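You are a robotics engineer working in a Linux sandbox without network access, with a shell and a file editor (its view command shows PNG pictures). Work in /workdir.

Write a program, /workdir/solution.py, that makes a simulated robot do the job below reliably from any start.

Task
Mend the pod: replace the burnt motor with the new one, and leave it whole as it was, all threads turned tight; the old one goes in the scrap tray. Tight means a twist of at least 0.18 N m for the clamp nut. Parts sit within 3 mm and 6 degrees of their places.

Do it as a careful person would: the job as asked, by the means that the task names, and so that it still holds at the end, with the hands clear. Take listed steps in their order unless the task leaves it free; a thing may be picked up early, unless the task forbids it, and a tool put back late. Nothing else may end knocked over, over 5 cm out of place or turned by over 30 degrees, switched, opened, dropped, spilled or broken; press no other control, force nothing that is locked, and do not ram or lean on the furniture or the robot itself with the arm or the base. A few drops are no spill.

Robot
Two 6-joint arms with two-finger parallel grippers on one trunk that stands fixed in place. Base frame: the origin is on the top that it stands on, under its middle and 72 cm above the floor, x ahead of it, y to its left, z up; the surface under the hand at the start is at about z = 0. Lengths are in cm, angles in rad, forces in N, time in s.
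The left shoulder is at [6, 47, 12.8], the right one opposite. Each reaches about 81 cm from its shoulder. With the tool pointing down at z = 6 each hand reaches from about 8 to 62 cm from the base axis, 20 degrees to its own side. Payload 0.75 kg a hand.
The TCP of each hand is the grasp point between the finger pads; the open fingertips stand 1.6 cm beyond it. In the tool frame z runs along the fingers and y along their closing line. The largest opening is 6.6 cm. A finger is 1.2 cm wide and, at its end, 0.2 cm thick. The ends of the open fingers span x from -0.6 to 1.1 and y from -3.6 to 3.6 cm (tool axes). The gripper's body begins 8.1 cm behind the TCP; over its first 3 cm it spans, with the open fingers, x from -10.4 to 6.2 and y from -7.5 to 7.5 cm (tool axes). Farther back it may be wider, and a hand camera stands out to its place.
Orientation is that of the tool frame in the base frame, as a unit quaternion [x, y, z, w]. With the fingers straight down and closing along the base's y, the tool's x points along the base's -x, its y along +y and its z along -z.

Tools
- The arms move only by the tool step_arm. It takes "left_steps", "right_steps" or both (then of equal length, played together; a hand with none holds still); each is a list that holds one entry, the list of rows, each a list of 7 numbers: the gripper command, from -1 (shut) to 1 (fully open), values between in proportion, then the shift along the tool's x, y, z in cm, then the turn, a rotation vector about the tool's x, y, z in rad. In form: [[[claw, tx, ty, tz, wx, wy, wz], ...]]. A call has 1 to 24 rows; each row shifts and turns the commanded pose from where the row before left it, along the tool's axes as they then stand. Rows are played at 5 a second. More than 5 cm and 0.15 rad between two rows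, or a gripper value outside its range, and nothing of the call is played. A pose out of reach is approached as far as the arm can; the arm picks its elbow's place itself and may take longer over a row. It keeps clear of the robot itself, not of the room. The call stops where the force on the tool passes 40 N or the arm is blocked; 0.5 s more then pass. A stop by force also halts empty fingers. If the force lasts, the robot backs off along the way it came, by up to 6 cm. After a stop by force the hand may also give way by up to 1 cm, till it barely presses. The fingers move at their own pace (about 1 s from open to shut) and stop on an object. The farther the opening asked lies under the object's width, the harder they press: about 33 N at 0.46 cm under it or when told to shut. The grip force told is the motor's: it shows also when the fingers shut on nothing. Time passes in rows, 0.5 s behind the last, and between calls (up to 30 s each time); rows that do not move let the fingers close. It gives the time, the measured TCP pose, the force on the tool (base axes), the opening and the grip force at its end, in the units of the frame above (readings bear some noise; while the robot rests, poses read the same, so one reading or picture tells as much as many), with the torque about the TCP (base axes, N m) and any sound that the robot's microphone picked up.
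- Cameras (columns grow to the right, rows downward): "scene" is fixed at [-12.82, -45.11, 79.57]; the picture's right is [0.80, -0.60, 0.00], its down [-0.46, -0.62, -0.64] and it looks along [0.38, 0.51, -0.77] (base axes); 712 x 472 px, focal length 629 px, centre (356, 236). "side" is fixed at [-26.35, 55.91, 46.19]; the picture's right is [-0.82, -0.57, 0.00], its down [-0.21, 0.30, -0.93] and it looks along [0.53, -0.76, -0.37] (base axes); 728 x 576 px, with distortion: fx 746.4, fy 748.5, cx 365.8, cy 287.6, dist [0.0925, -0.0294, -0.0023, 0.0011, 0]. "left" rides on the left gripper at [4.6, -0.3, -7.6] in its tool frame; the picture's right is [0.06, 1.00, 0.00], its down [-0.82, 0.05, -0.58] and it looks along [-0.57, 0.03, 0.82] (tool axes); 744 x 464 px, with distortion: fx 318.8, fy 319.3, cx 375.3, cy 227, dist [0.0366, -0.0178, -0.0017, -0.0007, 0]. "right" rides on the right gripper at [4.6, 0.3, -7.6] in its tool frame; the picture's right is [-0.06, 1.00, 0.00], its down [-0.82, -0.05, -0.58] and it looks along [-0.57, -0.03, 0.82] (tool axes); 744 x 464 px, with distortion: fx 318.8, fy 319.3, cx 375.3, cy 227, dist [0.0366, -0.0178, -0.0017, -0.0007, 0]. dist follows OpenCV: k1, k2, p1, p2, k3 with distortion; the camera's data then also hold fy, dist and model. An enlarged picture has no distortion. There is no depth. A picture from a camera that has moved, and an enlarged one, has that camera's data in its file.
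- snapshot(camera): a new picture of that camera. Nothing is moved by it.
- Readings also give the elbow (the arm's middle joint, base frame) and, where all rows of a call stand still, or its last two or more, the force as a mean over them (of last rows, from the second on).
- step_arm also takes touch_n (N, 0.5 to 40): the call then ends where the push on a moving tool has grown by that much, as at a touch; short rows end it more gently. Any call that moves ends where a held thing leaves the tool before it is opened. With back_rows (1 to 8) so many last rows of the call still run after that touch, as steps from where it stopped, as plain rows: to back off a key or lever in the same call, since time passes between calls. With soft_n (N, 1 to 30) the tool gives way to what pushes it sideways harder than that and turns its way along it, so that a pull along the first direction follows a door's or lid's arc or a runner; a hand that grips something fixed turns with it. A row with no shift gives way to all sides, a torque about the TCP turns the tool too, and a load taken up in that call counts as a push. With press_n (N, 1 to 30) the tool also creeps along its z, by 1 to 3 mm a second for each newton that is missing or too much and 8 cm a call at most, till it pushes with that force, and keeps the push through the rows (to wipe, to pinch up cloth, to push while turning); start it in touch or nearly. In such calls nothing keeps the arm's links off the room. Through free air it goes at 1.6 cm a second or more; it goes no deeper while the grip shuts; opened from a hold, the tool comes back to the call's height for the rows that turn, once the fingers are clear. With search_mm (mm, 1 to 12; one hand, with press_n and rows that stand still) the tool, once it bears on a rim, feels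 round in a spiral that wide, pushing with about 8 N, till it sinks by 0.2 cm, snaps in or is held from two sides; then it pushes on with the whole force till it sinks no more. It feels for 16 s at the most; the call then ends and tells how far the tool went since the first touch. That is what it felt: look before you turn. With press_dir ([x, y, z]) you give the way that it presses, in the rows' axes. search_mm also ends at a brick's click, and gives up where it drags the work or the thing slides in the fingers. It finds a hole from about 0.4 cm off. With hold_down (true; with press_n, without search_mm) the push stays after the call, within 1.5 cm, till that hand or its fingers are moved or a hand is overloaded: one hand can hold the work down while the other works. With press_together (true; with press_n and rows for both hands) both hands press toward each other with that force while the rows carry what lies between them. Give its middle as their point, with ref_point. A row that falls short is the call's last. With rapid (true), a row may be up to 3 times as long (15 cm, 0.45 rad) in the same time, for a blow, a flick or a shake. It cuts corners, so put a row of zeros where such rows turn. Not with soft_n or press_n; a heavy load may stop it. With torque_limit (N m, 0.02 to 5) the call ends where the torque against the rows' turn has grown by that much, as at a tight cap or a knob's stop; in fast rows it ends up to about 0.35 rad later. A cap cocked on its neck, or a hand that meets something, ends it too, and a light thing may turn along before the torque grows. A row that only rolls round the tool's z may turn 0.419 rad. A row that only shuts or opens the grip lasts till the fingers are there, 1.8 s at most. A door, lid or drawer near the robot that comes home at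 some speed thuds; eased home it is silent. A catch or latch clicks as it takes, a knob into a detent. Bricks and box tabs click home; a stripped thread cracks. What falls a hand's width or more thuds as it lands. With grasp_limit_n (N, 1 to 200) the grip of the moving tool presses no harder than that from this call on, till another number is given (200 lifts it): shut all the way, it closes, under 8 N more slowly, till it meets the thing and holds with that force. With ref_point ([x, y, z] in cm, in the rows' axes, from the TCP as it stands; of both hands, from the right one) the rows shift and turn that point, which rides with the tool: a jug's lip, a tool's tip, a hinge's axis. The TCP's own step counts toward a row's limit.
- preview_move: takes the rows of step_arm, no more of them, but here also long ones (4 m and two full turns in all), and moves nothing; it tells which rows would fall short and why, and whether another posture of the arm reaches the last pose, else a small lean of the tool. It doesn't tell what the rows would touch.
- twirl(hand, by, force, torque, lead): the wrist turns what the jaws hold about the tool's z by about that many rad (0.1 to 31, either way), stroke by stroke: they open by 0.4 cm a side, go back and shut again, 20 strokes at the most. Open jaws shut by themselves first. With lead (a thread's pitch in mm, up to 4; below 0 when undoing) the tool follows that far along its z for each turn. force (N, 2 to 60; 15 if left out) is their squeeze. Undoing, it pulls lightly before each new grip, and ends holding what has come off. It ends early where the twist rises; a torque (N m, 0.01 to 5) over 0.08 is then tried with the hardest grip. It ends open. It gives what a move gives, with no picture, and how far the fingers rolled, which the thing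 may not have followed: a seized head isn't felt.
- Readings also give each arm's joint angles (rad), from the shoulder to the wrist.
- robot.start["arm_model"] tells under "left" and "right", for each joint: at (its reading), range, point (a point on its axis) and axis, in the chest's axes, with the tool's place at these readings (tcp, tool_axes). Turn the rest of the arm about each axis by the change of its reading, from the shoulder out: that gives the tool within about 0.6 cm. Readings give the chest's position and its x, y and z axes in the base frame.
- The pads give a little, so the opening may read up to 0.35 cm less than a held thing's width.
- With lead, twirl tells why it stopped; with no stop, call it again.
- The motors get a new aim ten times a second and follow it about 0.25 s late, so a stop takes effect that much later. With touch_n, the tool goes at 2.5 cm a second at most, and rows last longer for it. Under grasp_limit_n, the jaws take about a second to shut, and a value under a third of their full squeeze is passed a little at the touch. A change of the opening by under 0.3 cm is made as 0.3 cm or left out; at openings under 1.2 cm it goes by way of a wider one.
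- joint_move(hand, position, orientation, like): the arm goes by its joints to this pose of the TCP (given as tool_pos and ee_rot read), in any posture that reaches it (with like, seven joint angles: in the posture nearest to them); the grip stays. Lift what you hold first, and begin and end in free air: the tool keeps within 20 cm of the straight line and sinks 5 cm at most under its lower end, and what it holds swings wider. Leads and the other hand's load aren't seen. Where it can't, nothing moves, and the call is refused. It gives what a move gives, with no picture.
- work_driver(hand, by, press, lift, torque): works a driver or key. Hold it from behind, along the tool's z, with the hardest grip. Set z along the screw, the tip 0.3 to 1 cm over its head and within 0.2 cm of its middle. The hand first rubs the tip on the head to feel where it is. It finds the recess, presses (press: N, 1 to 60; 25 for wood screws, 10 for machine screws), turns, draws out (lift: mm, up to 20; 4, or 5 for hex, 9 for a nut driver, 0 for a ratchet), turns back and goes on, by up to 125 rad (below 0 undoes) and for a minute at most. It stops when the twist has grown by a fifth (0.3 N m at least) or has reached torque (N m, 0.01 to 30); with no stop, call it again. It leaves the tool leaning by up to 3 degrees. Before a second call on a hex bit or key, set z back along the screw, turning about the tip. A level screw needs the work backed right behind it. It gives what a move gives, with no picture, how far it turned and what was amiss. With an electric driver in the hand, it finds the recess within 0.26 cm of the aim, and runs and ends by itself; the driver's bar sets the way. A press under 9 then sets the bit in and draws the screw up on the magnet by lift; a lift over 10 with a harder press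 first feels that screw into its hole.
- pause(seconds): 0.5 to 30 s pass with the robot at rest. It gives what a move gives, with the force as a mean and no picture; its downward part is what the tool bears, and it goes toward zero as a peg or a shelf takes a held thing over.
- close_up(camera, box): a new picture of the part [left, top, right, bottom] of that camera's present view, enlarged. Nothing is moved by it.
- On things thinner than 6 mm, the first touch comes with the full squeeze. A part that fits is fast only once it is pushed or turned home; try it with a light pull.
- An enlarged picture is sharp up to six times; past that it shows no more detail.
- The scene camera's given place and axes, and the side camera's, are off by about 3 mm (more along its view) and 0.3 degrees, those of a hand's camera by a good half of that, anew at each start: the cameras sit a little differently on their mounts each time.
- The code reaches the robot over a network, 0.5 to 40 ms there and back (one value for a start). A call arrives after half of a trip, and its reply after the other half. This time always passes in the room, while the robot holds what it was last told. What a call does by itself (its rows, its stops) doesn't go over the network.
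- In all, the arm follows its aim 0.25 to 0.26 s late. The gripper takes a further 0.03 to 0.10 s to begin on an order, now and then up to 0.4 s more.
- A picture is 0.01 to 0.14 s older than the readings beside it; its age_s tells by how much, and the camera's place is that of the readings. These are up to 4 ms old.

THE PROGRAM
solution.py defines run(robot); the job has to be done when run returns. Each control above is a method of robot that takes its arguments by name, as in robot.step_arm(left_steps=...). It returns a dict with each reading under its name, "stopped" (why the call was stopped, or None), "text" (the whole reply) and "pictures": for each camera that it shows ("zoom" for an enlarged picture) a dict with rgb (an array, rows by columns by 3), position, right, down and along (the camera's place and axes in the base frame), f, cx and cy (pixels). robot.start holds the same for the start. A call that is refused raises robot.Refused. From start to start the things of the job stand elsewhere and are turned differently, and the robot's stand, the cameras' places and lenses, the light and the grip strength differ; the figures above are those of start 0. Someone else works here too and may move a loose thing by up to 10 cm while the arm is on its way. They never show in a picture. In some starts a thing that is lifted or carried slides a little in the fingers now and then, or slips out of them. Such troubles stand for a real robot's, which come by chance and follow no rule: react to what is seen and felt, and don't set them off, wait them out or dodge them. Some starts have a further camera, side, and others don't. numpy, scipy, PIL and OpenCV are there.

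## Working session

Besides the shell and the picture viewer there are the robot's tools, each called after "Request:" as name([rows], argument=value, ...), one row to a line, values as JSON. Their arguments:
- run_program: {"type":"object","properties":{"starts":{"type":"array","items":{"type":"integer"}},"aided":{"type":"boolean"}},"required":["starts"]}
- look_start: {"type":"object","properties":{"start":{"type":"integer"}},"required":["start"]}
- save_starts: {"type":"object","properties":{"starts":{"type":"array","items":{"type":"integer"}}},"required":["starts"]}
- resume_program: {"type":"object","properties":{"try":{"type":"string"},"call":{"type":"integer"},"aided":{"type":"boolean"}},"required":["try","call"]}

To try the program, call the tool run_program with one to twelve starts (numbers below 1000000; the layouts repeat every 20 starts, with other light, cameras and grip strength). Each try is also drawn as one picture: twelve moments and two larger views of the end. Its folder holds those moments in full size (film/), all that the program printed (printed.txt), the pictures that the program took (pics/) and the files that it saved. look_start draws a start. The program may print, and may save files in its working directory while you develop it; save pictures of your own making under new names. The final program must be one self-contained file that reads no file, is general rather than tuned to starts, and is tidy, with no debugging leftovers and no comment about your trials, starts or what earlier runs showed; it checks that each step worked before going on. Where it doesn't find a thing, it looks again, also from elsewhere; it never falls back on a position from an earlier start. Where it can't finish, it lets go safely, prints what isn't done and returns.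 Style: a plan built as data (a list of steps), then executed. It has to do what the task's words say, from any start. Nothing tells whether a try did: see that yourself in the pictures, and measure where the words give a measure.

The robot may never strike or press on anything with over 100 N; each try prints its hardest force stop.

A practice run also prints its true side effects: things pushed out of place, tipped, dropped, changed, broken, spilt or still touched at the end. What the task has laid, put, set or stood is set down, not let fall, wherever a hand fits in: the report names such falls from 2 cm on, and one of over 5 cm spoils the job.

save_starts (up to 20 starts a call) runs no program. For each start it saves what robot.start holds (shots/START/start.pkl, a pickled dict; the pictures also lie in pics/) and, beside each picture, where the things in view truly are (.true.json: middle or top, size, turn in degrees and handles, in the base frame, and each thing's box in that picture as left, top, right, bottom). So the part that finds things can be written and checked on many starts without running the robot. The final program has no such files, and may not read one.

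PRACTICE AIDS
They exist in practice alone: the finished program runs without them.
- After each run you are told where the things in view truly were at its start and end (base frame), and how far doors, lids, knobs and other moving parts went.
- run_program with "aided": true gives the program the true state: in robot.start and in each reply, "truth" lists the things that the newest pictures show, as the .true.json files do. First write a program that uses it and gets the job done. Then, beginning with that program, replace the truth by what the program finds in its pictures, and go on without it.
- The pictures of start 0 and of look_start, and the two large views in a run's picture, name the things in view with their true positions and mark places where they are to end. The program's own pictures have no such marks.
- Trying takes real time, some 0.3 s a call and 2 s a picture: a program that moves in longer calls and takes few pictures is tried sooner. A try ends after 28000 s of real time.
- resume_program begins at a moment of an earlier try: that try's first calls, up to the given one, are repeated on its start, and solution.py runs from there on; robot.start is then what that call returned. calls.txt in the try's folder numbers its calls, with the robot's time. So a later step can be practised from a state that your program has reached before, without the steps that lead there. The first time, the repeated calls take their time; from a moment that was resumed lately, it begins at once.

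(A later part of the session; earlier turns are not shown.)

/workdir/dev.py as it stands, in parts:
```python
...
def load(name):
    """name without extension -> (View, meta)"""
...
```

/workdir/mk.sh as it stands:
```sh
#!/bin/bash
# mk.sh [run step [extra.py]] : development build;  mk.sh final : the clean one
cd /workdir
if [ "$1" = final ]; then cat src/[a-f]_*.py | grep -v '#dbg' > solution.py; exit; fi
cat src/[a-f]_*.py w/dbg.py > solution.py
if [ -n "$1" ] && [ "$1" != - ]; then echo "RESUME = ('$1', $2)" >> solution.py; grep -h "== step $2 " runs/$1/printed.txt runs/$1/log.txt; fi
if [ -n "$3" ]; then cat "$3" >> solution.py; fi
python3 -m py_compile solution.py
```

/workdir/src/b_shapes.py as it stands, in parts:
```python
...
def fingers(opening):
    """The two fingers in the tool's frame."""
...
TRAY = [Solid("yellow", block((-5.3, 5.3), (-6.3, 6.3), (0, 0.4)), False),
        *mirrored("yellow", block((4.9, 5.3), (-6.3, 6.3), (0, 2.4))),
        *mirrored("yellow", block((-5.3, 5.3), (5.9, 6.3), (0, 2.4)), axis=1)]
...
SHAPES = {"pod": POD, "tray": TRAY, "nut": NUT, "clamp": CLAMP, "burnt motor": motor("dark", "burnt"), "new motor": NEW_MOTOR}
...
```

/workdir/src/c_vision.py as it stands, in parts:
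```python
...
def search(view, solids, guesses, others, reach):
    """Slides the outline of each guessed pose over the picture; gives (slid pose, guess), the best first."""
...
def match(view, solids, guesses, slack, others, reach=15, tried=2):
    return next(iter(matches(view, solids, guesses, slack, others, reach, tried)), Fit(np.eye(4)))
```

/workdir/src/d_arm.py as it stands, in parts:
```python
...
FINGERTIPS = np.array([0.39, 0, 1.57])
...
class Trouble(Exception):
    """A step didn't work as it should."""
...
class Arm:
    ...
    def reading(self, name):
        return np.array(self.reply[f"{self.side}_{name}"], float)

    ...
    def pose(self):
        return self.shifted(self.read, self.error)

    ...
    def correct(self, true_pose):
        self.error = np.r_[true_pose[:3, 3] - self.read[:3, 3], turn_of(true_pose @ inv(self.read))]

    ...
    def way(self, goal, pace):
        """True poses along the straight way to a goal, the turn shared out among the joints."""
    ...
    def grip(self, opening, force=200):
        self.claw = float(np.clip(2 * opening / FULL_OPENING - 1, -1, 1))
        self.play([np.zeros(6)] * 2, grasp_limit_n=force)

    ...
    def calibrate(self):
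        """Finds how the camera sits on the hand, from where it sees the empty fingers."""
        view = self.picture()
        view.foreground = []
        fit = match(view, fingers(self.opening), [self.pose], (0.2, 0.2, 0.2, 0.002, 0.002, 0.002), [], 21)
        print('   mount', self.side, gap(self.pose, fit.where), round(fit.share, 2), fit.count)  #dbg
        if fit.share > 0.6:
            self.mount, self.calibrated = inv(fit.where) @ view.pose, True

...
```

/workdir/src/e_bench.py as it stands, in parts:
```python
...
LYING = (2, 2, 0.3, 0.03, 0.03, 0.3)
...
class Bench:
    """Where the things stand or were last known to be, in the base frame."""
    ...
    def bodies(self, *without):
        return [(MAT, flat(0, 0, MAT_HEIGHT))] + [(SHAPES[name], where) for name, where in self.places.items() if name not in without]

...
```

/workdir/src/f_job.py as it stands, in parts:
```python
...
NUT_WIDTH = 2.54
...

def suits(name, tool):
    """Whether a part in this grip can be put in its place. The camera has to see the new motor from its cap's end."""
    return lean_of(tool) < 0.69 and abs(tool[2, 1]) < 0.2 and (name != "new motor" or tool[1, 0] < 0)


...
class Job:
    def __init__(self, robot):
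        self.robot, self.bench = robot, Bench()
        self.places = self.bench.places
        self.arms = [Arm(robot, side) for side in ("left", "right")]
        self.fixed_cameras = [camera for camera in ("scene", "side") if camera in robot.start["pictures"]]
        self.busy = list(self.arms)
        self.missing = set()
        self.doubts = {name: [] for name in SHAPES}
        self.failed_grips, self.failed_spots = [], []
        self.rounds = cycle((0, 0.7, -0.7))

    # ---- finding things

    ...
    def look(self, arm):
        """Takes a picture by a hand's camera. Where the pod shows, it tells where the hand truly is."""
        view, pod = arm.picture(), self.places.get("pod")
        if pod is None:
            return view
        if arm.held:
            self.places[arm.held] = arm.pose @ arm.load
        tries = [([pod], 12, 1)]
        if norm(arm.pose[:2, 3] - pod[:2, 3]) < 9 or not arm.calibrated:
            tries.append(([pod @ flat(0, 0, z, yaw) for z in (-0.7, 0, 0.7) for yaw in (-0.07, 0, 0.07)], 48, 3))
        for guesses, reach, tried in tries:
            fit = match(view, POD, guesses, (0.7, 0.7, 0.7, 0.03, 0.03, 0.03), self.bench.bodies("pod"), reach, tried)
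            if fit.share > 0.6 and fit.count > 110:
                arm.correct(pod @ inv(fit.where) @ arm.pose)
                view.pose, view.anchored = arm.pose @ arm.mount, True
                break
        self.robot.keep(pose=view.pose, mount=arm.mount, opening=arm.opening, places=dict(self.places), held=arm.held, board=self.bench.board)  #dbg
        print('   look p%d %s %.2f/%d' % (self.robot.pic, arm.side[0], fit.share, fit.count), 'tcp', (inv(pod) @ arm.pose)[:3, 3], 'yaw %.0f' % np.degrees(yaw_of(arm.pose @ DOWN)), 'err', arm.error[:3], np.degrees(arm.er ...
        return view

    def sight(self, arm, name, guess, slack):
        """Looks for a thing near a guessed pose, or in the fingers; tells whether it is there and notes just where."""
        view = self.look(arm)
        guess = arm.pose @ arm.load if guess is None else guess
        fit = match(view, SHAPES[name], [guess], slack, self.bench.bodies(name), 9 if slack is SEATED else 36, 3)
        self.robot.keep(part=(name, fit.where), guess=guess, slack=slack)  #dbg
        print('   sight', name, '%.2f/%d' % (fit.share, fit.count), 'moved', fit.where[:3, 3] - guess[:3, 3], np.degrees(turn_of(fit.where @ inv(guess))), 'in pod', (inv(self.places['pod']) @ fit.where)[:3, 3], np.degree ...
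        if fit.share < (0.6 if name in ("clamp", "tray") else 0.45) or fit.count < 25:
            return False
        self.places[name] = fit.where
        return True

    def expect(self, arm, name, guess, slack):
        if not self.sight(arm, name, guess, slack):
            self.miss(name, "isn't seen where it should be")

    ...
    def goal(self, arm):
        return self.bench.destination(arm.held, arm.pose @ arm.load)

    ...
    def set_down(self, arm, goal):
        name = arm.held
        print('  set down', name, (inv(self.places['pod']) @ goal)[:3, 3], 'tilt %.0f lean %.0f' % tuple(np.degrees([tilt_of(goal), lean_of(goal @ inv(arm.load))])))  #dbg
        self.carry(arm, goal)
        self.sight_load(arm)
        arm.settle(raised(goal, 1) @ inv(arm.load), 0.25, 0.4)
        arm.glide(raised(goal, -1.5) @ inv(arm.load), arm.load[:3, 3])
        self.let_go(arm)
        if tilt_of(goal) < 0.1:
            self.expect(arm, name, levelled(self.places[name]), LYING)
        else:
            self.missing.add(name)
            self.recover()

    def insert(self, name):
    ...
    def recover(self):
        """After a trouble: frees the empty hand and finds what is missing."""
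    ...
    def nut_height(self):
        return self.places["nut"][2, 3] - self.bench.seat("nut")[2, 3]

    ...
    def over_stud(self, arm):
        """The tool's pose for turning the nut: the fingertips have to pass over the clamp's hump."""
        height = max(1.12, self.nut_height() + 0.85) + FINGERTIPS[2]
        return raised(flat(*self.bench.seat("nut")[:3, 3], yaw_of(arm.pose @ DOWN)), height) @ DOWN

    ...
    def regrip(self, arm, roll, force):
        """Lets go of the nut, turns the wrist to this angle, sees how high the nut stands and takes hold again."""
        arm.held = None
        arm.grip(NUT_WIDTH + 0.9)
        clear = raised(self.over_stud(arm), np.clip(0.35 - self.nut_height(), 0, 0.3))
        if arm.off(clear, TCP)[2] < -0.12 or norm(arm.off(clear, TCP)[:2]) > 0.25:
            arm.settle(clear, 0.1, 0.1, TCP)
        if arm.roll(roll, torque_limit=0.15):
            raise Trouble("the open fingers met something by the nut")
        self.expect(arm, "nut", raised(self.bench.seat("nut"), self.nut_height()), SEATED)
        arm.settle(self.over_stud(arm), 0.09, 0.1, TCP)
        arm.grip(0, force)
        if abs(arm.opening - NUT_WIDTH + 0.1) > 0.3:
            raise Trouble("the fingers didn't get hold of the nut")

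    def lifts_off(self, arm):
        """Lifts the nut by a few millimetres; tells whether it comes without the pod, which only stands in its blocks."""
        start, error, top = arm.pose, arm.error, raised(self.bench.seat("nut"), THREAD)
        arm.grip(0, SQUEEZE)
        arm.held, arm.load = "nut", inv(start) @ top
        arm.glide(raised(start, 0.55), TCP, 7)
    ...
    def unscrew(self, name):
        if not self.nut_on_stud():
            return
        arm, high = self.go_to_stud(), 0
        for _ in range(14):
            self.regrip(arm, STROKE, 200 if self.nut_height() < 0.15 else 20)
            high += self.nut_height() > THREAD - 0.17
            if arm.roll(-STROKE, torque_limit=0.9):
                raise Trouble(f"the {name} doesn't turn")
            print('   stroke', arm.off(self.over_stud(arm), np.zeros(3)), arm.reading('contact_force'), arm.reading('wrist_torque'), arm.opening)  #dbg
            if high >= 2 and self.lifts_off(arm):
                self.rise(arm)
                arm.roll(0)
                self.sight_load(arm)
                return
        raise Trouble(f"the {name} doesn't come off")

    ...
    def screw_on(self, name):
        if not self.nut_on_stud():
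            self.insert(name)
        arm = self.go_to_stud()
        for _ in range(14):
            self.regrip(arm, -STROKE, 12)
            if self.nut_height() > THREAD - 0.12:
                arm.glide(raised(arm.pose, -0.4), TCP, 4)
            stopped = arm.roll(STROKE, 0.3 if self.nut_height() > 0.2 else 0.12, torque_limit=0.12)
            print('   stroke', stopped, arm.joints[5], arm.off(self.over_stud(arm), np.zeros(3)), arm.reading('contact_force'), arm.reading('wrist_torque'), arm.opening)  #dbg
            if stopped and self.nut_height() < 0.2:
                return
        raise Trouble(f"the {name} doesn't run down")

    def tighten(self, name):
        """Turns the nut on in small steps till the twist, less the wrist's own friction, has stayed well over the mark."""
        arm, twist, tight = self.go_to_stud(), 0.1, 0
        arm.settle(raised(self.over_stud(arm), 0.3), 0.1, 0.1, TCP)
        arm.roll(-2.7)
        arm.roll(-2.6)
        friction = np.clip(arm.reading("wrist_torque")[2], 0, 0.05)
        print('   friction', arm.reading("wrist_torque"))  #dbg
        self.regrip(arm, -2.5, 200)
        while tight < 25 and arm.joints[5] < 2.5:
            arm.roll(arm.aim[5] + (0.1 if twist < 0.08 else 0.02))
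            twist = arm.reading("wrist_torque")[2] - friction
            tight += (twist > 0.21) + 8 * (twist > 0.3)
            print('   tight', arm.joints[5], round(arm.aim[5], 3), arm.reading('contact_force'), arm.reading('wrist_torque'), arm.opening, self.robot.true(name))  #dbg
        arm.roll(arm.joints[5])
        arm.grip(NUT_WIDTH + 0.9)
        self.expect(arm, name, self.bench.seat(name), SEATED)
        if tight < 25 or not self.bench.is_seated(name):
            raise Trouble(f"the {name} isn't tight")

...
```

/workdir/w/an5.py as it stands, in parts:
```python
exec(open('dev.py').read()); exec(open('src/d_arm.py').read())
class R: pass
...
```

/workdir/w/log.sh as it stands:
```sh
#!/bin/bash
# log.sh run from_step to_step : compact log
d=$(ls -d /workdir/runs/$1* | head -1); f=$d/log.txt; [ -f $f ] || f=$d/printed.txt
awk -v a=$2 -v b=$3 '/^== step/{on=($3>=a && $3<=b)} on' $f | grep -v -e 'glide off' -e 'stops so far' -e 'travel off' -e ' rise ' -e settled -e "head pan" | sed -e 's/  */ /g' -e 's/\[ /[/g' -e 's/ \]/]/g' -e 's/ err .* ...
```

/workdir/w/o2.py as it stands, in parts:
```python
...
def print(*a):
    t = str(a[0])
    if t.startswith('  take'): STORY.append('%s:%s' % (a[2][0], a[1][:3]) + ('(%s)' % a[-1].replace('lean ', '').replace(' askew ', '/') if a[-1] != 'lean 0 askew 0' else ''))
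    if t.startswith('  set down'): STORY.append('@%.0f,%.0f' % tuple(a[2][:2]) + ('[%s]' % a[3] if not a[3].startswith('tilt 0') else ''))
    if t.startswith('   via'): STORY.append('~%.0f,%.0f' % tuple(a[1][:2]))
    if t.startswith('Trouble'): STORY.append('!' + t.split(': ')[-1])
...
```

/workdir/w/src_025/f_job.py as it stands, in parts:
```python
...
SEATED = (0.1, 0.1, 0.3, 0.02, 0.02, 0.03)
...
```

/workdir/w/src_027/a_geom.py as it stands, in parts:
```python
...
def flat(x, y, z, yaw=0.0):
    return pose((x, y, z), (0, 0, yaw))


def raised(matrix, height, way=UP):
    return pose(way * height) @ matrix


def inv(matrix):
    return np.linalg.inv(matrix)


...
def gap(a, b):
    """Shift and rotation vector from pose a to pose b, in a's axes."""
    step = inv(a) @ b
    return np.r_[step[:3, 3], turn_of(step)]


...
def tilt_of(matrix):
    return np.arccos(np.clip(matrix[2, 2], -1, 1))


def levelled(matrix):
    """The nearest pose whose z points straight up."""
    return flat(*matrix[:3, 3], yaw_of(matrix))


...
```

```bash
cd /workdir && cp -r src w/src_029 && python3 - <<'E'
import re
p='src/d_arm.py'; s=open(p).read()
s=s.replace("""        fit = match(view, fingers(self.opening), [self.pose], (0.2, 0.2, 0.2, 0.002, 0.002, 0.002), [], 21)
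""","""        guesses = [raised(self.pose, depth, view.pose[:3, 2]) for depth in (-0.6, -0.3, 0, 0.3, 0.6)]
        fit = match(view, fingers(self.opening), guesses, (0.3, 0.3, 0.3, 0.002, 0.002, 0.002), [], 21, len(guesses))
""")
open(p,'w').write(s)
p='src/f_job.py'; s=open(p).read()
s=s.replace("""        self.rounds = cycle((0, 0.7, -0.7))
""","""        self.rounds = cycle((0, 0.7, -0.7))
        self.nut_depth = 0.0
""")
s=s.replace("""        height = max(1.12, self.nut_height() + 0.85) + FINGERTIPS[2]
""","""        height = max(1.1, self.nut_height() + 0.85) - self.nut_depth + FINGERTIPS[2]
""")
s=s.replace("""            raise Trouble("the open fingers met something by the nut")
""","""            self.nut_depth = max(self.nut_depth - 0.1, -0.1)
            raise Trouble("the open fingers met something by the nut")
""")
s=s.replace("""        arm.grip(0, force)
        if abs(arm.opening - NUT_WIDTH + 0.1) > 0.3:
            raise Trouble("the fingers didn't get hold of the nut")
""","""        arm.grip(0, force)
        self.check_hold(arm)

    def check_hold(self, arm):
        \"\"\"Where the fingers miss the nut or ride off its rim, they take it lower the next time.\"\"\"
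        if abs(arm.opening - NUT_WIDTH + 0.1) > 0.3:
            self.nut_depth = min(self.nut_depth + 0.1, 0.2)
            raise Trouble("the fingers have no hold of the nut")
""")
s=s.replace("""                raise Trouble(f"the {name} doesn't turn")
""","""                self.check_hold(arm)
                raise Trouble(f"the {name} doesn't turn")
""")
s=s.replace("""            if stopped and self.nut_height() < 0.2:
""","""            self.check_hold(arm)
            if stopped and self.nut_height() < 0.2:
""")
s=s.replace("""            twist = arm.reading("wrist_torque")[2] - friction
""","""            self.check_hold(arm)
            twist = arm.reading("wrist_torque")[2] - friction
""")
open(p,'w').write(s)
E
cat src/a_geom.py | sed -n 1,80p; cat src/e_bench.py; w/log.sh 029_start177 4 4 | head -40
```

```text
from collections import namedtuple
from copy import copy
from itertools import chain, cycle, islice, product

import cv2
import numpy as np
from scipy.spatial import ConvexHull
from scipy.spatial.transform import Rotation

# ---------------------------------------------------------------- geometry

UP = np.array([0.0, 0.0, 1.0])
DOWN = np.diag([-1.0, 1.0, -1.0, 1.0])


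def pose(at=(0, 0, 0), turn=(0, 0, 0)):
    """A 4 x 4 pose from a position and a rotation vector."""
    matrix = np.eye(4)
    matrix[:3, :3] = Rotation.from_rotvec(turn).as_matrix()
    matrix[:3, 3] = at
    return matrix


def flat(x, y, z, yaw=0.0):
    return pose((x, y, z), (0, 0, yaw))


def raised(matrix, height, way=UP):
    return pose(way * height) @ matrix


def inv(matrix):
    return np.linalg.inv(matrix)


def place(matrix, points):
    return np.asarray(points, float) @ matrix[:3, :3].T + matrix[:3, 3]


def turn_of(matrix):
    return Rotation.from_matrix(matrix[:3, :3]).as_rotvec()


def gap(a, b):
    """Shift and rotation vector from pose a to pose b, in a's axes."""
    step = inv(a) @ b
    return np.r_[step[:3, 3], turn_of(step)]


def yaw_of(matrix):
    return np.arctan2(matrix[1, 0] - matrix[0, 1], matrix[0, 0] + matrix[1, 1])


def tilt_of(matrix):
    return np.arccos(np.clip(matrix[2, 2], -1, 1))


def levelled(matrix):
    """The nearest pose whose z points straight up."""
    return flat(*matrix[:3, 3], yaw_of(matrix))


def lean_of(tool):
    return tilt_of(tool @ DOWN)


def retreat(tool):
    """The fingers' way in and out: as straight up as their closing line allows."""
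    closing = tool[:3, 1]
    way = UP - closing * closing[2] * (abs(closing[2]) > 0.15)
    return way / norm(way)


def wrap(angle):
    return (angle + np.pi) % (2 * np.pi) - np.pi


def norm(vector):
    return np.linalg.norm(vector, axis=-1)


# ---------------------------------------------------------------- what is known of the bench

# The colours by which a thing is spotted, and about where on the thing they lie.
CUES = {"pod": (["red"], (0, 0, 4.4)), "tray": (["yellow"], (0, 0, 1.2)),
        "nut": (["brass"], (0, 0, 0.75)), "clamp": (["red"], (0, 0, 0.5)),
        "burnt motor": (["scorch", "brass"], (0, -0.3, 1.1)), "new motor": (["paper", "green"], (0, -0.6, 1.1))}
# How far a thing may be off its expected pose: along and about the base's axes.
SEATED = (0.1, 0.1, 0.3, 0.02, 0.02, 0.03)
HELD = (0.25, 0.25, 0.25, 0.1, 0.1, 0.1)
LYING = (2, 2, 0.3, 0.03, 0.03, 0.3)
FALLEN = (2, 2, 0.7, 0.3, 0.3, 0.3)


def tumbles(name):
    """The ways that a fallen part may be turned."""
    if name == "nut":
        angles = [(yaw, tilt, 0) for tilt in (20, 45, 70, 90) for yaw in range(0, 360, 60 if tilt < 30 else 24)]
    elif name == "clamp":
        angles = product(range(0, 180, 15), range(-44, 45, 22), (0, 35, -35, 90, -90, 145, -145, 180))
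    else:
        angles = product(range(0, 360, 15), range(-44, 45, 22), (0, 60, -60))
    return [pose(turn=turn) for turn in Rotation.from_euler("ZXY" if "motor" in name else "ZYX", list(angles), True).as_rotvec()]


def rolled_to_label(view, where):
    """The new motor's pose with the label where its print shows; where none shows, the label faces away."""
    def facing(trial):
        sight = view.pose[:3, 3] - trial[:3, 3]
        return trial[:3, 2] @ sight / norm(sight)

    def strokes(trial):
        lines = sample(view.tones, view.pixels(place(inv(view.pose) @ trial, LABEL)))[..., 0]
        changes = np.abs(np.diff(lines))
        return (np.median(changes[:3]) - 2 * changes[3:].mean()) * (facing(trial) > 0.25)

    trials = [where @ pose((0, 0, 1.1), (0, roll, 0)) @ pose((0, 0, -1.1)) for roll in np.radians(np.arange(0, 360, 3))]
    best = max(trials, key=strokes)
    if strokes(best) < 0.011:
        return min(where, where @ TWINS["new motor"], key=facing)
    return min(best, *trials[::60], key=lambda trial: norm(gap(best, trial)[3:]) + 0.2 * (trial is best))


def usual(name, fit, last):
    """Of the poses in which a part looks as in a fit, the one nearest to upright and to its last pose."""
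    if name == "new motor":
        return rolled_to_label(fit.view, fit.where)
    where = max(fit.where, fit.where @ TWINS[name], key=lambda twin: 3 * twin[2, 2] + twin[:3, 0] @ last[:3, 0])
    if name == "nut":
        return flat(*where[:3, 3], np.arctan2(where[1, 2], where[0, 2])) @ pose(turn=(0, tilt_of(where), 0))
    return where


class Bench:
    """Where the things stand or were last known to be, in the base frame."""

    def __init__(self):
        self.places = {}
        self.board = np.zeros((0, 2), np.float32)

    def bodies(self, *without):
        return [(MAT, flat(0, 0, MAT_HEIGHT))] + [(SHAPES[name], where) for name, where in self.places.items() if name not in without]

    def obstacles(self, *without):
        leaflet = [(LEAFLET, flat(self.board[:, 0].max(), 0, 0))] if "pod" in self.places else []
        return Cluster(self.bodies(*without) + leaflet)

    def seat(self, name):
        return self.places["pod"] @ SEATS[name]

    def is_seated(self, name):
        off = gap(self.seat(name), self.places[name])
        return norm(off[:3]) < 0.2 and (tilt_of(self.places[name]) if name == "nut" else norm(off[3:])) < 0.08

    def destination(self, name, where):
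        """The pose that a part has to be brought to from the given one."""
        if name == "burnt motor":
            return flat(*self.places["tray"][:2, 3], MAT_HEIGHT + 0.4, yaw_of(where))
        if name == "nut":
            return raised(flat(*self.seat(name)[:3, 3], yaw_of(where)), THREAD - 0.05)
        return self.seat(name) @ pose((0, -0.03 * (name == "clamp"), 0))

    def note_board(self, view):
        rows, columns = np.nonzero(view.mat()[::3, ::3])
        if len(rows) > 100:
            points = view.on_level(np.c_[columns, rows] * 3, MAT_HEIGHT)[:, :2]
            self.board = cv2.convexHull(np.r_[self.board, points].astype(np.float32))[:, 0]

    def inset(self, point):
        """How far a point lies inside the board's edge."""
        return cv2.pointPolygonTest(self.board, (float(point[0]), float(point[1])), True) if len(self.board) else 0.0

    def candidates(self, view, name):
        """Points where a thing may lie: patches of its colours and islands on the mat, mainly those clear of known things."""
        colours, point = CUES[name]
        size = max(3, int(view.scale(view.on_level(view.size / 2, MAT_HEIGHT)) * (6 if name == "tray" else 1.2)))
        back, found = inv(view.pose), []
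        known = [(solids, back @ where) for solids, where in self.bodies(name)]
        for image in [view.likeness(colour, size) for colour in colours] + [view.islands(size)] * (name in SEATS):
            middles = view.on_level(peaks(image, size), MAT_HEIGHT + point[2])
            middles = middles[[self.inset(middle) > -1 for middle in middles]]
            middles = middles[first_hit(view.foreground, place(back, middles))[0] < 0]
            behind, _ = first_hit(known, place(back, middles))
            for middle in (*middles[behind <= 0][:2], *middles[behind > 0][:1]):
                if all(norm(middle - other) > 1.5 for other in found):
                    found.append(middle)
        return found

    def spot(self, view, name, middle):
        """Looks for a thing that lies upright on the mat about a point, turned any way."""
        yaws = np.radians(np.arange(0, {"nut": 1, "clamp": 180, "tray": 180}.get(name, 360), 10))
        guesses = [flat(*middle, yaw) @ pose(np.negative(CUES[name][1])) for yaw in yaws]
        reach = 3 * int((1.7 if name == "tray" else 0.7) * view.scale(middle) + 1)
        mounted = [Solid(solid.colour, place(SEATS[part], solid.points), solid.traced)
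                   for part in ("clamp", "nut", "burnt motor") for solid in SHAPES[part]] if name == "pod" else []
        fit = match(view, SHAPES[name] + mounted, guesses, LYING, self.bodies(name), reach, 3)
        return Fit(flat(*fit.where[:2, 3], MAT_HEIGHT, yaw_of(fit.where)), fit.share, fit.count, view)

    def spot_seated(self, view, name):
        heights = (0, THREAD / 2, THREAD) if name == "nut" else (0,)
        return match(view, SHAPES[name], [raised(self.seat(name), height) for height in heights], SEATED, self.bodies(name), 6)

    def spot_fallen(self, view, name, middle):
        """Looks for a part that has come to rest in any pose, on whatever lies in the line of sight to a point."""
        others, solids = self.bodies(name), SHAPES[name]
        things, shape = Cluster(others), Cluster([(solids, np.eye(4))])
        line = np.linspace(view.pose[:3, 3], middle, 100)
        middle = line[np.argmax(np.r_[things.room(line[:-1]) < 0.9, True])]
        guesses = [pose(middle) @ turn @ pose(np.negative(CUES[name][1])) for turn in tumbles(name)]
        rough = view.reduced(max(1.0, view.scale(middle) / (14 if name == "nut" else 9)))
        fits = [match(view, solids, [fit.where], FALLEN, others, 3, 1)
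                for fit in matches(rough, solids, guesses, FALLEN, others, 21, 24)[:6]]
        print('     fallen', ['%.2f/%d room %.1f tilt %.0f' % (fit.share, fit.count, things.clearance(shape, fit.where), np.degrees(tilt_of(fit.where))) for fit in fits])  #dbg
        return [fit for fit in fits if -0.9 < things.clearance(shape, fit.where) < 0.7]

    def spots(self):
        """Points all over the mat."""
        low, high = self.board.min(0), self.board.max(0)
        points = product(np.arange(low[0], high[0], 1.0), np.arange(low[1], high[1], 1.5))
        return np.array([point for point in points if self.inset(point) > 2.5])

    def free(self, name, spots, room):
        """Those poses in which a part has this much room all round."""
        things, shape = Cluster(self.bodies(name)[1:]), Cluster([(SHAPES[name], np.eye(4))])
        return (spot for spot in spots
                if things.room(spot[:3, 3]) > room and min(map(self.inset, place(spot, shape.points[::4]))) > room
                and things.clearance(shape, spot) > room)

    def detours(self, name, start, end):
        """Points to pass so that a carried part is more over the open mat than on the straight way, the best first."""
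        things, around = Cluster(self.bodies(name)[1:]), np.radians(np.arange(0, 360, 15))
        ring = place(self.places["pod"], np.c_[1.5 + 11 * np.cos(around), 12 * np.sin(around), 0 * around])[:, :2]

        def risk(*corners):
            total = 0
            for a, b in zip(corners, corners[1:]):
                points = np.array([(*point, MAT_HEIGHT + z) for point in np.linspace(a, b, 20) for z in (1, 3, 5, 7)])
                total += norm(b - a) * (1 + 12 * np.mean(things.room(points) < 1.5))
            return total

        risks = np.array([risk(start, point, end) for point in ring])
        return [ring[k] for k in np.argsort(risks) if risks[k] < 0.8 * risk(start, end) and self.inset(ring[k]) > 2]


def clear_height(things, outfit, where, room, way=UP):
    """How far the hand has to be lifted from a pose to have this much room."""
    height = 0.0
    while height < 15 and (lack := room - things.clearance(outfit, raised(where, height, way))) > 0:
        height += max(lack, 0.1)
    return height
== step 4 lay the burnt motor in the scrap tray (call 203, 267 s, real 161 s)
 take burnt motor right width 2.8 cost 0.63 lean 20 askew 20
 look p213 r 0.97/229 tcp [-0.2 -1.41 7.92] yaw 90 w 3.57
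 look p220 r 0.83/189 tcp [0.1 -1.63 6.28] yaw 90 w 3.57
 set down burnt motor [-8.28 2.25 0.] tilt 0 lean 21
 look p240 r 0.84/102 tcp [-8.12 1.31 3.71] yaw 89 w 2.7
 sight burnt motor 0.80/92 pod [-8.07 2.23 1.54] [-0.32 -1.18 -0.31] | true [-8. 2.4 2.7] yaw 0.0 tilt 1
 look p250 r 0.85/53 tcp [-8.27 1.37 2.] yaw 89 w 3.59
 sight burnt motor 0.90/103 pod [-8.18 2.34 -0.03] [-0.38 -0.08 0.3] | true [-8.1 2.5 1.1] yaw 0.0 tilt 0
 take burnt motor left width 2.8 cost 0.25 lean 10 askew 10
 look p261 l 0.88/407 tcp [-1.2 6.06 10.28] yaw -57 w 6.59
 mount left [0. 0.01 -0.14 -0. -0. 0.] 0.86 106
 look p265 l 0.86/126 tcp [-8.39 2.56 5.94] yaw 88 w 3.59
 sight burnt motor 0.95/100 pod [-8.03 2.51 -0.28] [0.79 -0.05 0.51] | true [-8.1 2.5 1.1] yaw 0.0 tilt 0
 look p267 l 0.82/107 tcp [-8.01 2.53 4.08] yaw 90 w 3.59
 sight burnt motor 0.91/99 pod [-8.07 2.47 -0.32] [0.54 -0.13 0.47] | true [-8.1 2.5 1.1] yaw 0.0 tilt 0
 look p294 l 0.00/0 tcp [-1.87 20.77 3.88] yaw 90 w 2.7
 sight tray 0.28/33 pod [-1.59 19.47 -0.03] [-0.05 -0.02 3.04] | true [-0.5 19.5 1.2] yaw 0.0 tilt 0
Trouble: lay the burnt motor in the scrap tray: the tray isn't seen where it should be
 spot tray scene p295 ['0.57/70']
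 spot tray side p296 ['0.64/43', '0.00/0']
 set down burnt motor [9.46 23.47 -0.] tilt 0 lean 10
 look p298 l 0.00/0 tcp [9.38 23.59 2.94] yaw 90 w 2.7
 sight burnt motor 0.70/102 pod [9.36 23.59 1.01] [0.25 -0.67 0.34] | true [9.1 23. 2.6] yaw 0.0 tilt 3
 look p309 l 0.00/0 tcp [9.54 23.45 1.41] yaw 90 w 3.59
 sight burnt motor 0.87/114 pod [9.53 23.37 -0.44] [0.55 -0.27 1.03] | true [9.2 22.8 1.1] yaw 1.0 tilt 0
 spot tray scene p319 ['0.86/59']
 LOCATE tray [-1. 20.03 0.] yaw -0 tilt 0 true [-0.5 19.5 1.2] yaw 0.0 tilt 0
 take burnt motor left width 2.8 cost 0.00 lean 1 askew 0
 look p322 l 0.00/0 tcp [9.3 23.31 4.85] yaw 90 w 3.59
 sight burnt motor 0.90/90 pod [9.32 23.16 -0.65] [0.04 -0.26 0.45] | true [9.2 22.8 1.1] yaw 1.0 tilt 0
 look p325 l 0.00/0 tcp [9.34 22.93 3.93] yaw 90 w 3.59
 sight burnt motor 0.86/89 pod [9.37 23.19 -0.54] [0.28 -0.44 0.54] | true [9.2 22.8 1.1] yaw 1.0 tilt 0
 look p345 l 0.00/0 tcp [-0.82 19.81 4.06] yaw 90 w 2.7
 sight tray 1.00/113 pod [-0.52 19.62 -0.57] [-0.44 -1.51 0.01] | true [-0.5 19.5 1.2] yaw 0.0 tilt 0
 set down burnt motor [-0.52 19.62 0.4] tilt 0 lean 1
 look p347 l 0.00/0 tcp [-0.42 19.4 3.49] yaw 90 w 2.7
 sight burnt motor 0.84/102 pod [-0.41 19.69 1.16] [0.94 -2.31 0.64] | true [-0.3 19.5 2.9] yaw 1.0 tilt 1
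 look p360 l 0.00/0 tcp [-0.44 19.24 2.06] yaw 90 w 3.59
 sight burnt motor 0.93/125 pod [-0.38 19.54 -0.24] [0.56 -0.86 1.11] | true [-0.4 19.4 1.5] yaw 1.0 tilt 0
```

```bash
cd /workdir && w/log.sh 029_start197 4 5 | head -50; cat > w/tr1.py <<'E'
exec(open('/workdir/dev.py').read())
import re
for f in sorted(glob.glob('runs/02[6-9]*/log.txt')):
    L=open(f).read().split('\n')
    for i,l in enumerate(L):
        if 'sight tray' in l:
            n=int(re.search(r'look p(\d+)',L[i-1]).group(1))
            v,d=load('%s/p%04d'%(os.path.dirname(f),n)); v.pose=d['pose']; v.foreground=[(fingers(d['opening']),inv(d['mount']))]
            b=Bench(); b.places=d['places']; g=d['guess']
            a=match(v,TRAY,[g],LYING,b.bodies('tray'),36,3)
            c=match(v,TRAY,[g@flat(0,0,z,y) for z in (-0.7,0,0.7) for y in (-0.07,0,0.07)],LYING,b.bodies('tray'),48,3)
            print(f[5:17],'%.2f/%d'%(a.share,a.count),gap(g,a.where)[[0,1,2,5]],'-> %.2f/%d'%(c.share,c.count),gap(g,c.where)[[0,1,2,5]])
E
OMP_NUM_THREADS=1 python3 w/tr1.py
```

```text
== step 4 lay the burnt motor in the scrap tray (call 200, 266 s, real 157 s)
 take burnt motor right width 2.8 cost 0.50 lean 10 askew 10
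 look p213 r 0.92/227 tcp [0.02 -1.9 7.77] yaw 90 w 3.6
 look p220 r 0.85/217 tcp [-0.04 -1.75 6.08] yaw 90 w 3.6
 set down burnt motor [-6.93 8.73 0.] tilt 0 lean 9
 via [-9.6 -4.18 3.17]
 look p240 r 0.87/122 tcp [-7.36 7.43 2.23] yaw 45 w 2.7
 sight burnt motor 0.86/91 pod [-6.33 8.29 -0.01] [1.94 -3.8 -45.02] | true [-6.9 8.5 2.] yaw -45.0 tilt 1
 look p254 r 0.98/109 tcp [-7.76 7.88 1.27] yaw 44 w 3.6
 sight burnt motor 0.87/84 pod [-6.93 8.69 -0.85] [0.28 -0.47 -45.49] | true [-7.4 8.9 1.1] yaw -45.0 tilt 0
Trouble: lay the burnt motor in the scrap tray: the burnt motor lies where no hand can get at it
 look p262 l 0.83/403 tcp [-2.03 5.6 10.56] yaw -58 w 6.6
 mount left [0.05 -0.15 -0.13 -0. -0. 0.] 0.93 114
 look p266 l 0.85/323 tcp [-7.26 8.71 10.62] yaw -63 w 6.6
 spot burnt motor left p266 ['0.93/86', '0.00/0', '0.71/17', '0.70/63', '0.39/26', '0.41/17', '0.40/18', '0.19/4']
 LOCATE burnt motor [-7.43 8.87 0.] yaw -46 tilt 0 true [-7.4 8.9 1.1] yaw -45.0 tilt 0
 take burnt motor left width 2.8 cost 0.00 lean 0 askew 0
 look p269 l 0.73/125 tcp [-7.4 8.77 5.82] yaw 44 w 3.6
 sight burnt motor 0.05/4 pod [-7.37 10.73 0.01] [-0.03 0.01 -43.5] | true [-8.7 0.8 1.1] yaw -45.0 tilt 0
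Trouble: lay the burnt motor in the scrap tray: the burnt motor isn't seen where it should be
 look p272 l 0.93/233 tcp [-7.47 8.77 11.96] yaw -22 w 6.6
 spot burnt motor left p273 ['0.95/79', '0.24/22', '0.25/19', '0.93/78', '0.33/27', '0.21/7']
 LOCATE burnt motor [-8.88 0.74 0.] yaw -45 tilt 0 true [-8.7 0.8 1.1] yaw -45.0 tilt 0
 take burnt motor left width 2.8 cost 0.00 lean 0 askew 0
 look p276 l 0.72/173 tcp [-9.05 0.77 4.4] yaw 44 w 3.6
 sight burnt motor 0.87/104 pod [-8.75 0.76 -0.] [0.88 0.04 -45.39] | true [-8.7 0.8 1.1] yaw -45.0 tilt 0
 look p279 l 0.76/191 tcp [-8.94 0.6 4.44] yaw 44 w 3.6
 sight burnt motor 0.91/106 pod [-8.73 0.78 -0.03] [0.66 -0.33 -45.24] | true [-8.7 0.8 1.1] yaw -45.0 tilt 0
 look p297 l 0.00/0 tcp [-0.54 19.45 3.88] yaw 44 w 2.7
 sight tray 1.00/194 pod [-0.14 19.64 -0.06] [2.26 -0.51 -179.33] | true [-0.5 19.5 1.2] yaw 0.0 tilt 0
 set down burnt motor [-0.14 19.64 0.4] tilt 0 lean 0
 look p299 l 0.00/0 tcp [-0.3 19.48 3.8] yaw 44 w 2.7
 sight burnt motor 0.71/87 pod [-0.14 19.62 1.48] [-0.89 -0.64 -45.65] | true [-0.4 19.5 2.7] yaw -46.0 tilt 3
 look p309 l 0.00/0 tcp [-0.4 19.47 2.5] yaw 43 w 3.6
 sight burnt motor 0.85/116 pod [-0.17 19.55 0.29] [0.4 -0.31 -46.06] | true [-0.4 19.4 1.5] yaw -47.0 tilt 0
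== step 5 fit the new motor (call 309, 406 s, real 236 s)
 take new motor right width 2.8 cost 0.50 lean 10 askew 10
 look p321 r 0.00/0 tcp [-2.67 -18.74 5.33] yaw 179 w 3.6
 sight new motor 0.75/48 pod [-2.64 -18.76 -0.82] [-0.84 -1.08 89.13] | true [-3.8 -18.5 1.1] yaw 90.0 tilt 0
 look p328 r 0.00/0 tcp [-1.43 -18.71 3.98] yaw 179 w 3.6
 sight new motor 0.84/47 pod [-2.86 -18.74 -1.13] [-1.07 -0.94 89.61] | true [-3.8 -18.5 1.1] yaw 90.0 tilt 0
 look p358 r 0.93/155 tcp [-0.66 -1.66 8.33] yaw 90 w 2.7
 sight new motor 0.83/76 pod [-0.73 -0.47 6.35] [-1.51 3.34 0.45] | true [-0.5 -0.4 7.5] yaw 1.0 tilt 4
 look p361 r 0.95/190 tcp [0.04 -1.88 6.12] yaw 89 w 2.7
 sight new motor 0.84/69 pod [0.01 -0.63 4.15] [0.02 1.81 0.61] | true [0.1 -0.5 5.3] yaw 0.0 tilt 1
 look p364 r 0.86/201 tcp [-0.04 -1.78 4.81] yaw 89 w 2.7
 sight new motor 0.77/71 pod [0.05 -0.53 2.87] [0.88 -1.48 -0.61] | true [0.1 -0.5 4.] yaw -1.0 tilt 1
 look p376 r 0.85/201 tcp [-0.03 -1.81 4.63] yaw 89 w 2.7
 sight new motor 0.75/69 pod [0. -0.64 2.69] [-1.14 -0.52 -0.15] | true [0. -0.5 3.8] yaw 0.0 tilt 2
 look p387 r 0.77/206 tcp [0.05 -1.78 3.32] yaw 90 w 2.7
026_start102 1.00/126 [ 0.245  0.211  0.047 -0.002] -> 1.00/126 [ 0.245  0.211  0.047 -0.002]
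026_start103 1.00/125 [ 0.027  0.034  0.09  -0.002] -> 1.00/125 [ 0.027  0.034  0.09  -0.002]
026_start114 0.99/127 [-0.167 -0.159 -0.035  0.002] -> 1.00/123 [-0.167 -0.453 -0.035  0.002]
026_start120 1.00/106 [-0.274 -0.321 -0.023 -0.014] -> 1.00/106 [-0.274 -0.321 -0.023 -0.014]
026_start121 1.00/106 [ 0.022  0.116 -0.17   0.003] -> 1.00/106 [ 0.022  0.116 -0.17   0.003]
026_start125 1.00/130 [-0.254 -0.443  0.003  0.003] -> 1.00/130 [-0.254 -0.443  0.003  0.003]
026_start126 1.00/97 [ 0.289 -0.048  0.092 -0.001] -> 1.00/97 [ 0.289 -0.048  0.092 -0.001]
026_start131 1.00/133 [ 0.067 -0.179 -0.011 -0.005] -> 1.00/133 [ 0.067 -0.179 -0.011 -0.005]
026_start137 0.65/73 [-1.297  0.701  0.088  0.048] -> 1.00/117 [-1.445  1.06   0.406  0.033]
026_start138 1.00/125 [0.01  0.024 0.08  0.002] -> 1.00/125 [0.01  0.024 0.08  0.002]
027_start140 1.00/108 [-0.219 -0.102 -0.053  0.008] -> 1.00/108 [-0.219 -0.102 -0.053  0.008]
027_start142 1.00/140 [ 0.031  0.63  -0.181  0.   ] -> 1.00/146 [-0.108  0.842  0.079  0.   ]
027_start145 1.00/136 [ 0.039  0.007 -0.016  0.007] -> 1.00/136 [ 0.039  0.007 -0.016  0.007]
027_start146 0.99/97 [ 0.027  0.204 -0.125 -0.006] -> 1.00/100 [-0.112 -0.145  0.106 -0.006]
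027_start146 1.00/101 [-0.182 -0.069  0.229 -0.   ] -> 1.00/101 [-0.182 -0.069  0.229 -0.   ]
027_start151 1.00/131 [-0.269 -0.468  0.006  0.006] -> 1.00/131 [-0.269 -0.468  0.006  0.006]
027_start154 1.00/133 [0.004 0.052 0.021 0.043] -> 1.00/133 [0.004 0.052 0.022 0.043]
027_start157 1.00/104 [-0.189  0.099 -0.072  0.041] -> 1.00/104 [-0.189  0.097 -0.073  0.041]
028_start160 1.00/98 [ 0.181  0.088 -0.083 -0.015] -> 1.00/98 [ 0.181  0.088 -0.083 -0.015]
028_start162 1.00/133 [-0.089  0.134  0.057  0.009] -> 1.00/133 [-0.089  0.134  0.057  0.009]
028_start165 1.00/132 [-0.236 -0.482  0.078 -0.007] -> 1.00/132 [-0.236 -0.482  0.078 -0.007]
028_start166 1.00/95 [-0.388 -0.126  0.064  0.015] -> 1.00/95 [-0.388 -0.126  0.064  0.015]
029_start170 1.00/134 [-0.129  0.193  0.012  0.   ] -> 1.00/134 [-0.129  0.193  0.012  0.   ]
029_start171 1.00/128 [ 0.052 -0.357  0.02   0.002] -> 1.00/129 [ 0.052 -0.357  0.019  0.002]
029_start174 1.00/139 [-0.19  -0.221  0.032  0.053] -> 1.00/139 [-0.19  -0.221  0.032  0.053]
029_start176 1.00/108 [ 0.166 -0.362 -0.015 -0.072] -> 1.00/108 [ 0.164 -0.365 -0.015 -0.072]
029_start177 0.28/33 [ 0.05  -1.4   -0.025  0.034] -> 1.00/117 [ 1.477 -1.148 -0.265 -0.006]
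029_start177 1.00/113 [ 0.477 -0.421 -0.568 -0.011] -> 1.00/110 [ 0.336 -0.135 -0.832 -0.012]
029_start181 1.00/111 [ 0.1   -0.562 -0.154  0.005] -> 1.00/111 [ 0.1   -0.562 -0.154  0.005]
029_start185 1.00/127 [ 0.204 -0.398 -0.007 -0.005] -> 1.00/127 [ 0.204 -0.398 -0.007 -0.005]
029_start186 0.99/91 [-0.077 -0.347  0.059  0.032] -> 0.99/91 [-0.076 -0.348  0.059  0.032]
029_start190 1.00/131 [0.065 0.001 0.055 0.003] -> 1.00/131 [0.065 0.001 0.055 0.003]
029_start191 1.00/134 [0.038 0.251 0.043 0.   ] -> 1.00/134 [0.038 0.251 0.043 0.   ]
029_start197 1.00/194 [-0.289  0.001 -0.063  0.01 ] -> 1.00/194 [-0.289  0.001 -0.063  0.01 ]
029_start198 1.00/127 [0.054 0.109 0.008 0.018] -> 1.00/128 [0.054 0.109 0.008 0.018]
```

```bash
cd /workdir && python3 - <<'E'
p='src/f_job.py'; s=open(p).read()
s=s.replace("""def suits(name, tool):""","""def about(where):
    \"\"\"Guesses for a large thing: a little higher or lower, and turned a little either way.\"\"\"
    return [where @ flat(0, 0, z, yaw) for z in (-0.7, 0, 0.7) for yaw in (-0.07, 0, 0.07)]


def suits(name, tool):""")
s=s.replace("""            tries.append(([pod @ flat(0, 0, z, yaw) for z in (-0.7, 0, 0.7) for yaw in (-0.07, 0, 0.07)], 48, 3))
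""","""            tries.append((about(pod), 48, 3))
""")
s=s.replace("""        fit = match(view, SHAPES[name], [guess], slack, self.bench.bodies(name), 9 if slack is SEATED else 36, 3)
""","""        guesses, reach = (about(guess), 48) if name == "tray" else ([guess], 9 if slack is SEATED else 36)
        fit = match(view, SHAPES[name], guesses, slack, self.bench.bodies(name), reach, 3)
""")
s=s.replace("""        if tilt_of(goal) < 0.1:
            self.expect(arm, name, levelled(self.places[name]), LYING)
        else:
            self.missing.add(name)
            self.recover()
""","""        if tilt_of(goal) >= 0.1:
            self.missing.add(name)
            return self.recover()
        self.expect(arm, name, levelled(self.places[name]), LYING)
        # The floor that it lies on tells how high the part and the hand truly are.
        if abs(lift := goal[2, 3] - self.places[name][2, 3]) < 1.2:
            self.places[name] = raised(self.places[name], lift)
            arm.correct(raised(arm.pose, lift))
""")
open(p,'w').write(s)
E
./mk.sh && sed -n 1,200p w/o2.py | head -120
```

```text
# kinematic dry run of the plan with random displacements
exec(open('/workdir/w/off.py').read())
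import sys, builtins
MODE = sys.argv[3] if len(sys.argv) > 3 else 'move'
STORY = []
usual0 = lambda name, w, last: w if name == "new motor" else usual(name, Fit(w), last)
def print(*a):
    t = str(a[0])
    if t.startswith('  take'): STORY.append('%s:%s' % (a[2][0], a[1][:3]) + ('(%s)' % a[-1].replace('lean ', '').replace(' askew ', '/') if a[-1] != 'lean 0 askew 0' else ''))
    if t.startswith('  set down'): STORY.append('@%.0f,%.0f' % tuple(a[2][:2]) + ('[%s]' % a[3] if not a[3].startswith('tilt 0') else ''))
    if t.startswith('   via'): STORY.append('~%.0f,%.0f' % tuple(a[1][:2]))
    if t.startswith('Trouble'): STORY.append('!' + t.split(': ')[-1])
def follow(self, poses):
    path = self.postures(poses); self.joints = self.aim = path[-1]; self.read = poses[-1]; self.trace += [p[2, 3] for p in poses] if self.held else []
Arm.trace = []
Arm.follow = follow
Arm.settle = lambda self, goal, *a, **k: self.move(goal)
def glide(self, goal, point=FINGERTIPS, push=8, way=UP):
    self.postures([goal])
    if self.held and goal[2, 3] < self.pose[2, 3]: goal = raised(goal, 0.8 if push == 9 else 1.5)
    self.move(goal); return True
Arm.glide = glide
def grip(self, opening, force=200):
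    self.opening = opening or self.opening - 0.9; self.claw = 0 if opening else -1
Arm.grip = grip
def roll(self, to, **k):
    to = np.clip(to, -2.95, 2.95); self.read = self.read @ pose(turn=(0, 0, to - self.joints[5])); self.joints = np.r_[self.joints[:5], to]; self.aim = self.joints; return False
Arm.roll = roll
Arm.calibrate = lambda self: setattr(self, 'calibrated', True)
def look(self, arm):
    if arm.held: self.places[arm.held] = arm.pose @ arm.load
Job.look = look
def sight(self, arm, name, guess, slack):
    self.look(arm); self.places[name] = arm.pose @ arm.load if guess is None else guess; return True
Job.sight = sight
def topple(name, w):
    """the face that a part falls onto"""
    pts = np.concatenate([s.points for s in SHAPES[name]]); com = np.array({'nut': (0, 0, .75), 'clamp': (0, 0, .5)}.get(name, (0, -.6, 1.1)))
    R = Rotation.from_matrix(w[:3, :3]); height = lambda R: -R.apply(pts - com)[:, 2].min()
    for step in (0.03, 0.01, 0.003):
        for _ in range(200):
            best = min((Rotation.from_rotvec(step * np.array((np.cos(a), np.sin(a), 0))) * R for a in np.arange(0, 6.28, 0.1309)), key=height)
            if height(best) >= height(R) - 1e-6: break
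            R = best
    r = resting(name, pose(turn=R.as_rotvec())); r[:2, 3] = place(w, com)[:2] - R.apply(com)[:2]
    return r
def locate(self, name):
    for _ in self.circle(self.places[name]): break
    if tilt_of(self.places[name]) > 0.1: self.places[name] = usual0(name, topple(name, self.places[name]), self.places[name])
    self.missing.discard(name)
Job.locate = locate
def disturb(job, name, rng):
    shape = Cluster([(SHAPES[name], np.eye(4))]); things = Cluster(job.bench.bodies(name)[1:])
    for _ in range(100):
        a, r = rng.uniform(0, 6.28), rng.uniform(5, 10)
        w = pose((r * np.cos(a), r * np.sin(a), 0)) @ job.places[name] @ flat(0, 0, 0, rng.normal() * 0.15)
        if MODE == 'fall': w = usual0(name, topple(name, pose(w[:3, 3], Rotation.random(random_state=rng.integers(1e9)).as_rotvec())), w)
        if min(map(job.bench.inset, place(w, shape.points))) > 0 and things.clearance(shape, w) > 1.0:
            job.places[name] = w; STORY.append('<%s %.0f,%.0f t%.0f>' % (name[:3], *(w[:2, 3] - job.places['pod'][:2, 3]), np.degrees(tilt_of(w)))); return
Fake.Refused = KeyboardInterrupt
def dry(s, seed):
    job = job_at(s); STORY.clear(); rng = np.random.default_rng(seed * 100 + s); Arm.trace.clear(); t0 = time.time()
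    arm = job.go_to_stud(); arm.move(job.over_stud(arm)); arm.roll(-2.9); arm.grip(0)
    arm.held, arm.load = 'nut', inv(arm.pose) @ job.places['nut']; job.rise(arm); arm.roll(0); job.look(arm)
    ok = True
    for step, name in ((Job.put_aside, 'nut'), (Job.put_aside, 'clamp'), (Job.scrap, 'burnt motor'), (Job.fit, 'new motor'), (Job.fit, 'clamp'), (Job.insert, 'nut')):
        if seed and step in (Job.fit, Job.insert): disturb(job, name, rng)
        ok = ok and job.attempt(name, step, name)
    builtins.print(s, seed, 'OK' if ok else 'FAIL', job.places['pod'][:2, 3], ' '.join(STORY)[:600], 'top %.1f' % max(Arm.trace), '%.0fs' % (time.time() - t0), flush=True)
if __name__ == '__main__':
  for seed in range(int(sys.argv[1]), int(sys.argv[2])):
    for s in LAYOUTS: dry(s, seed)
```

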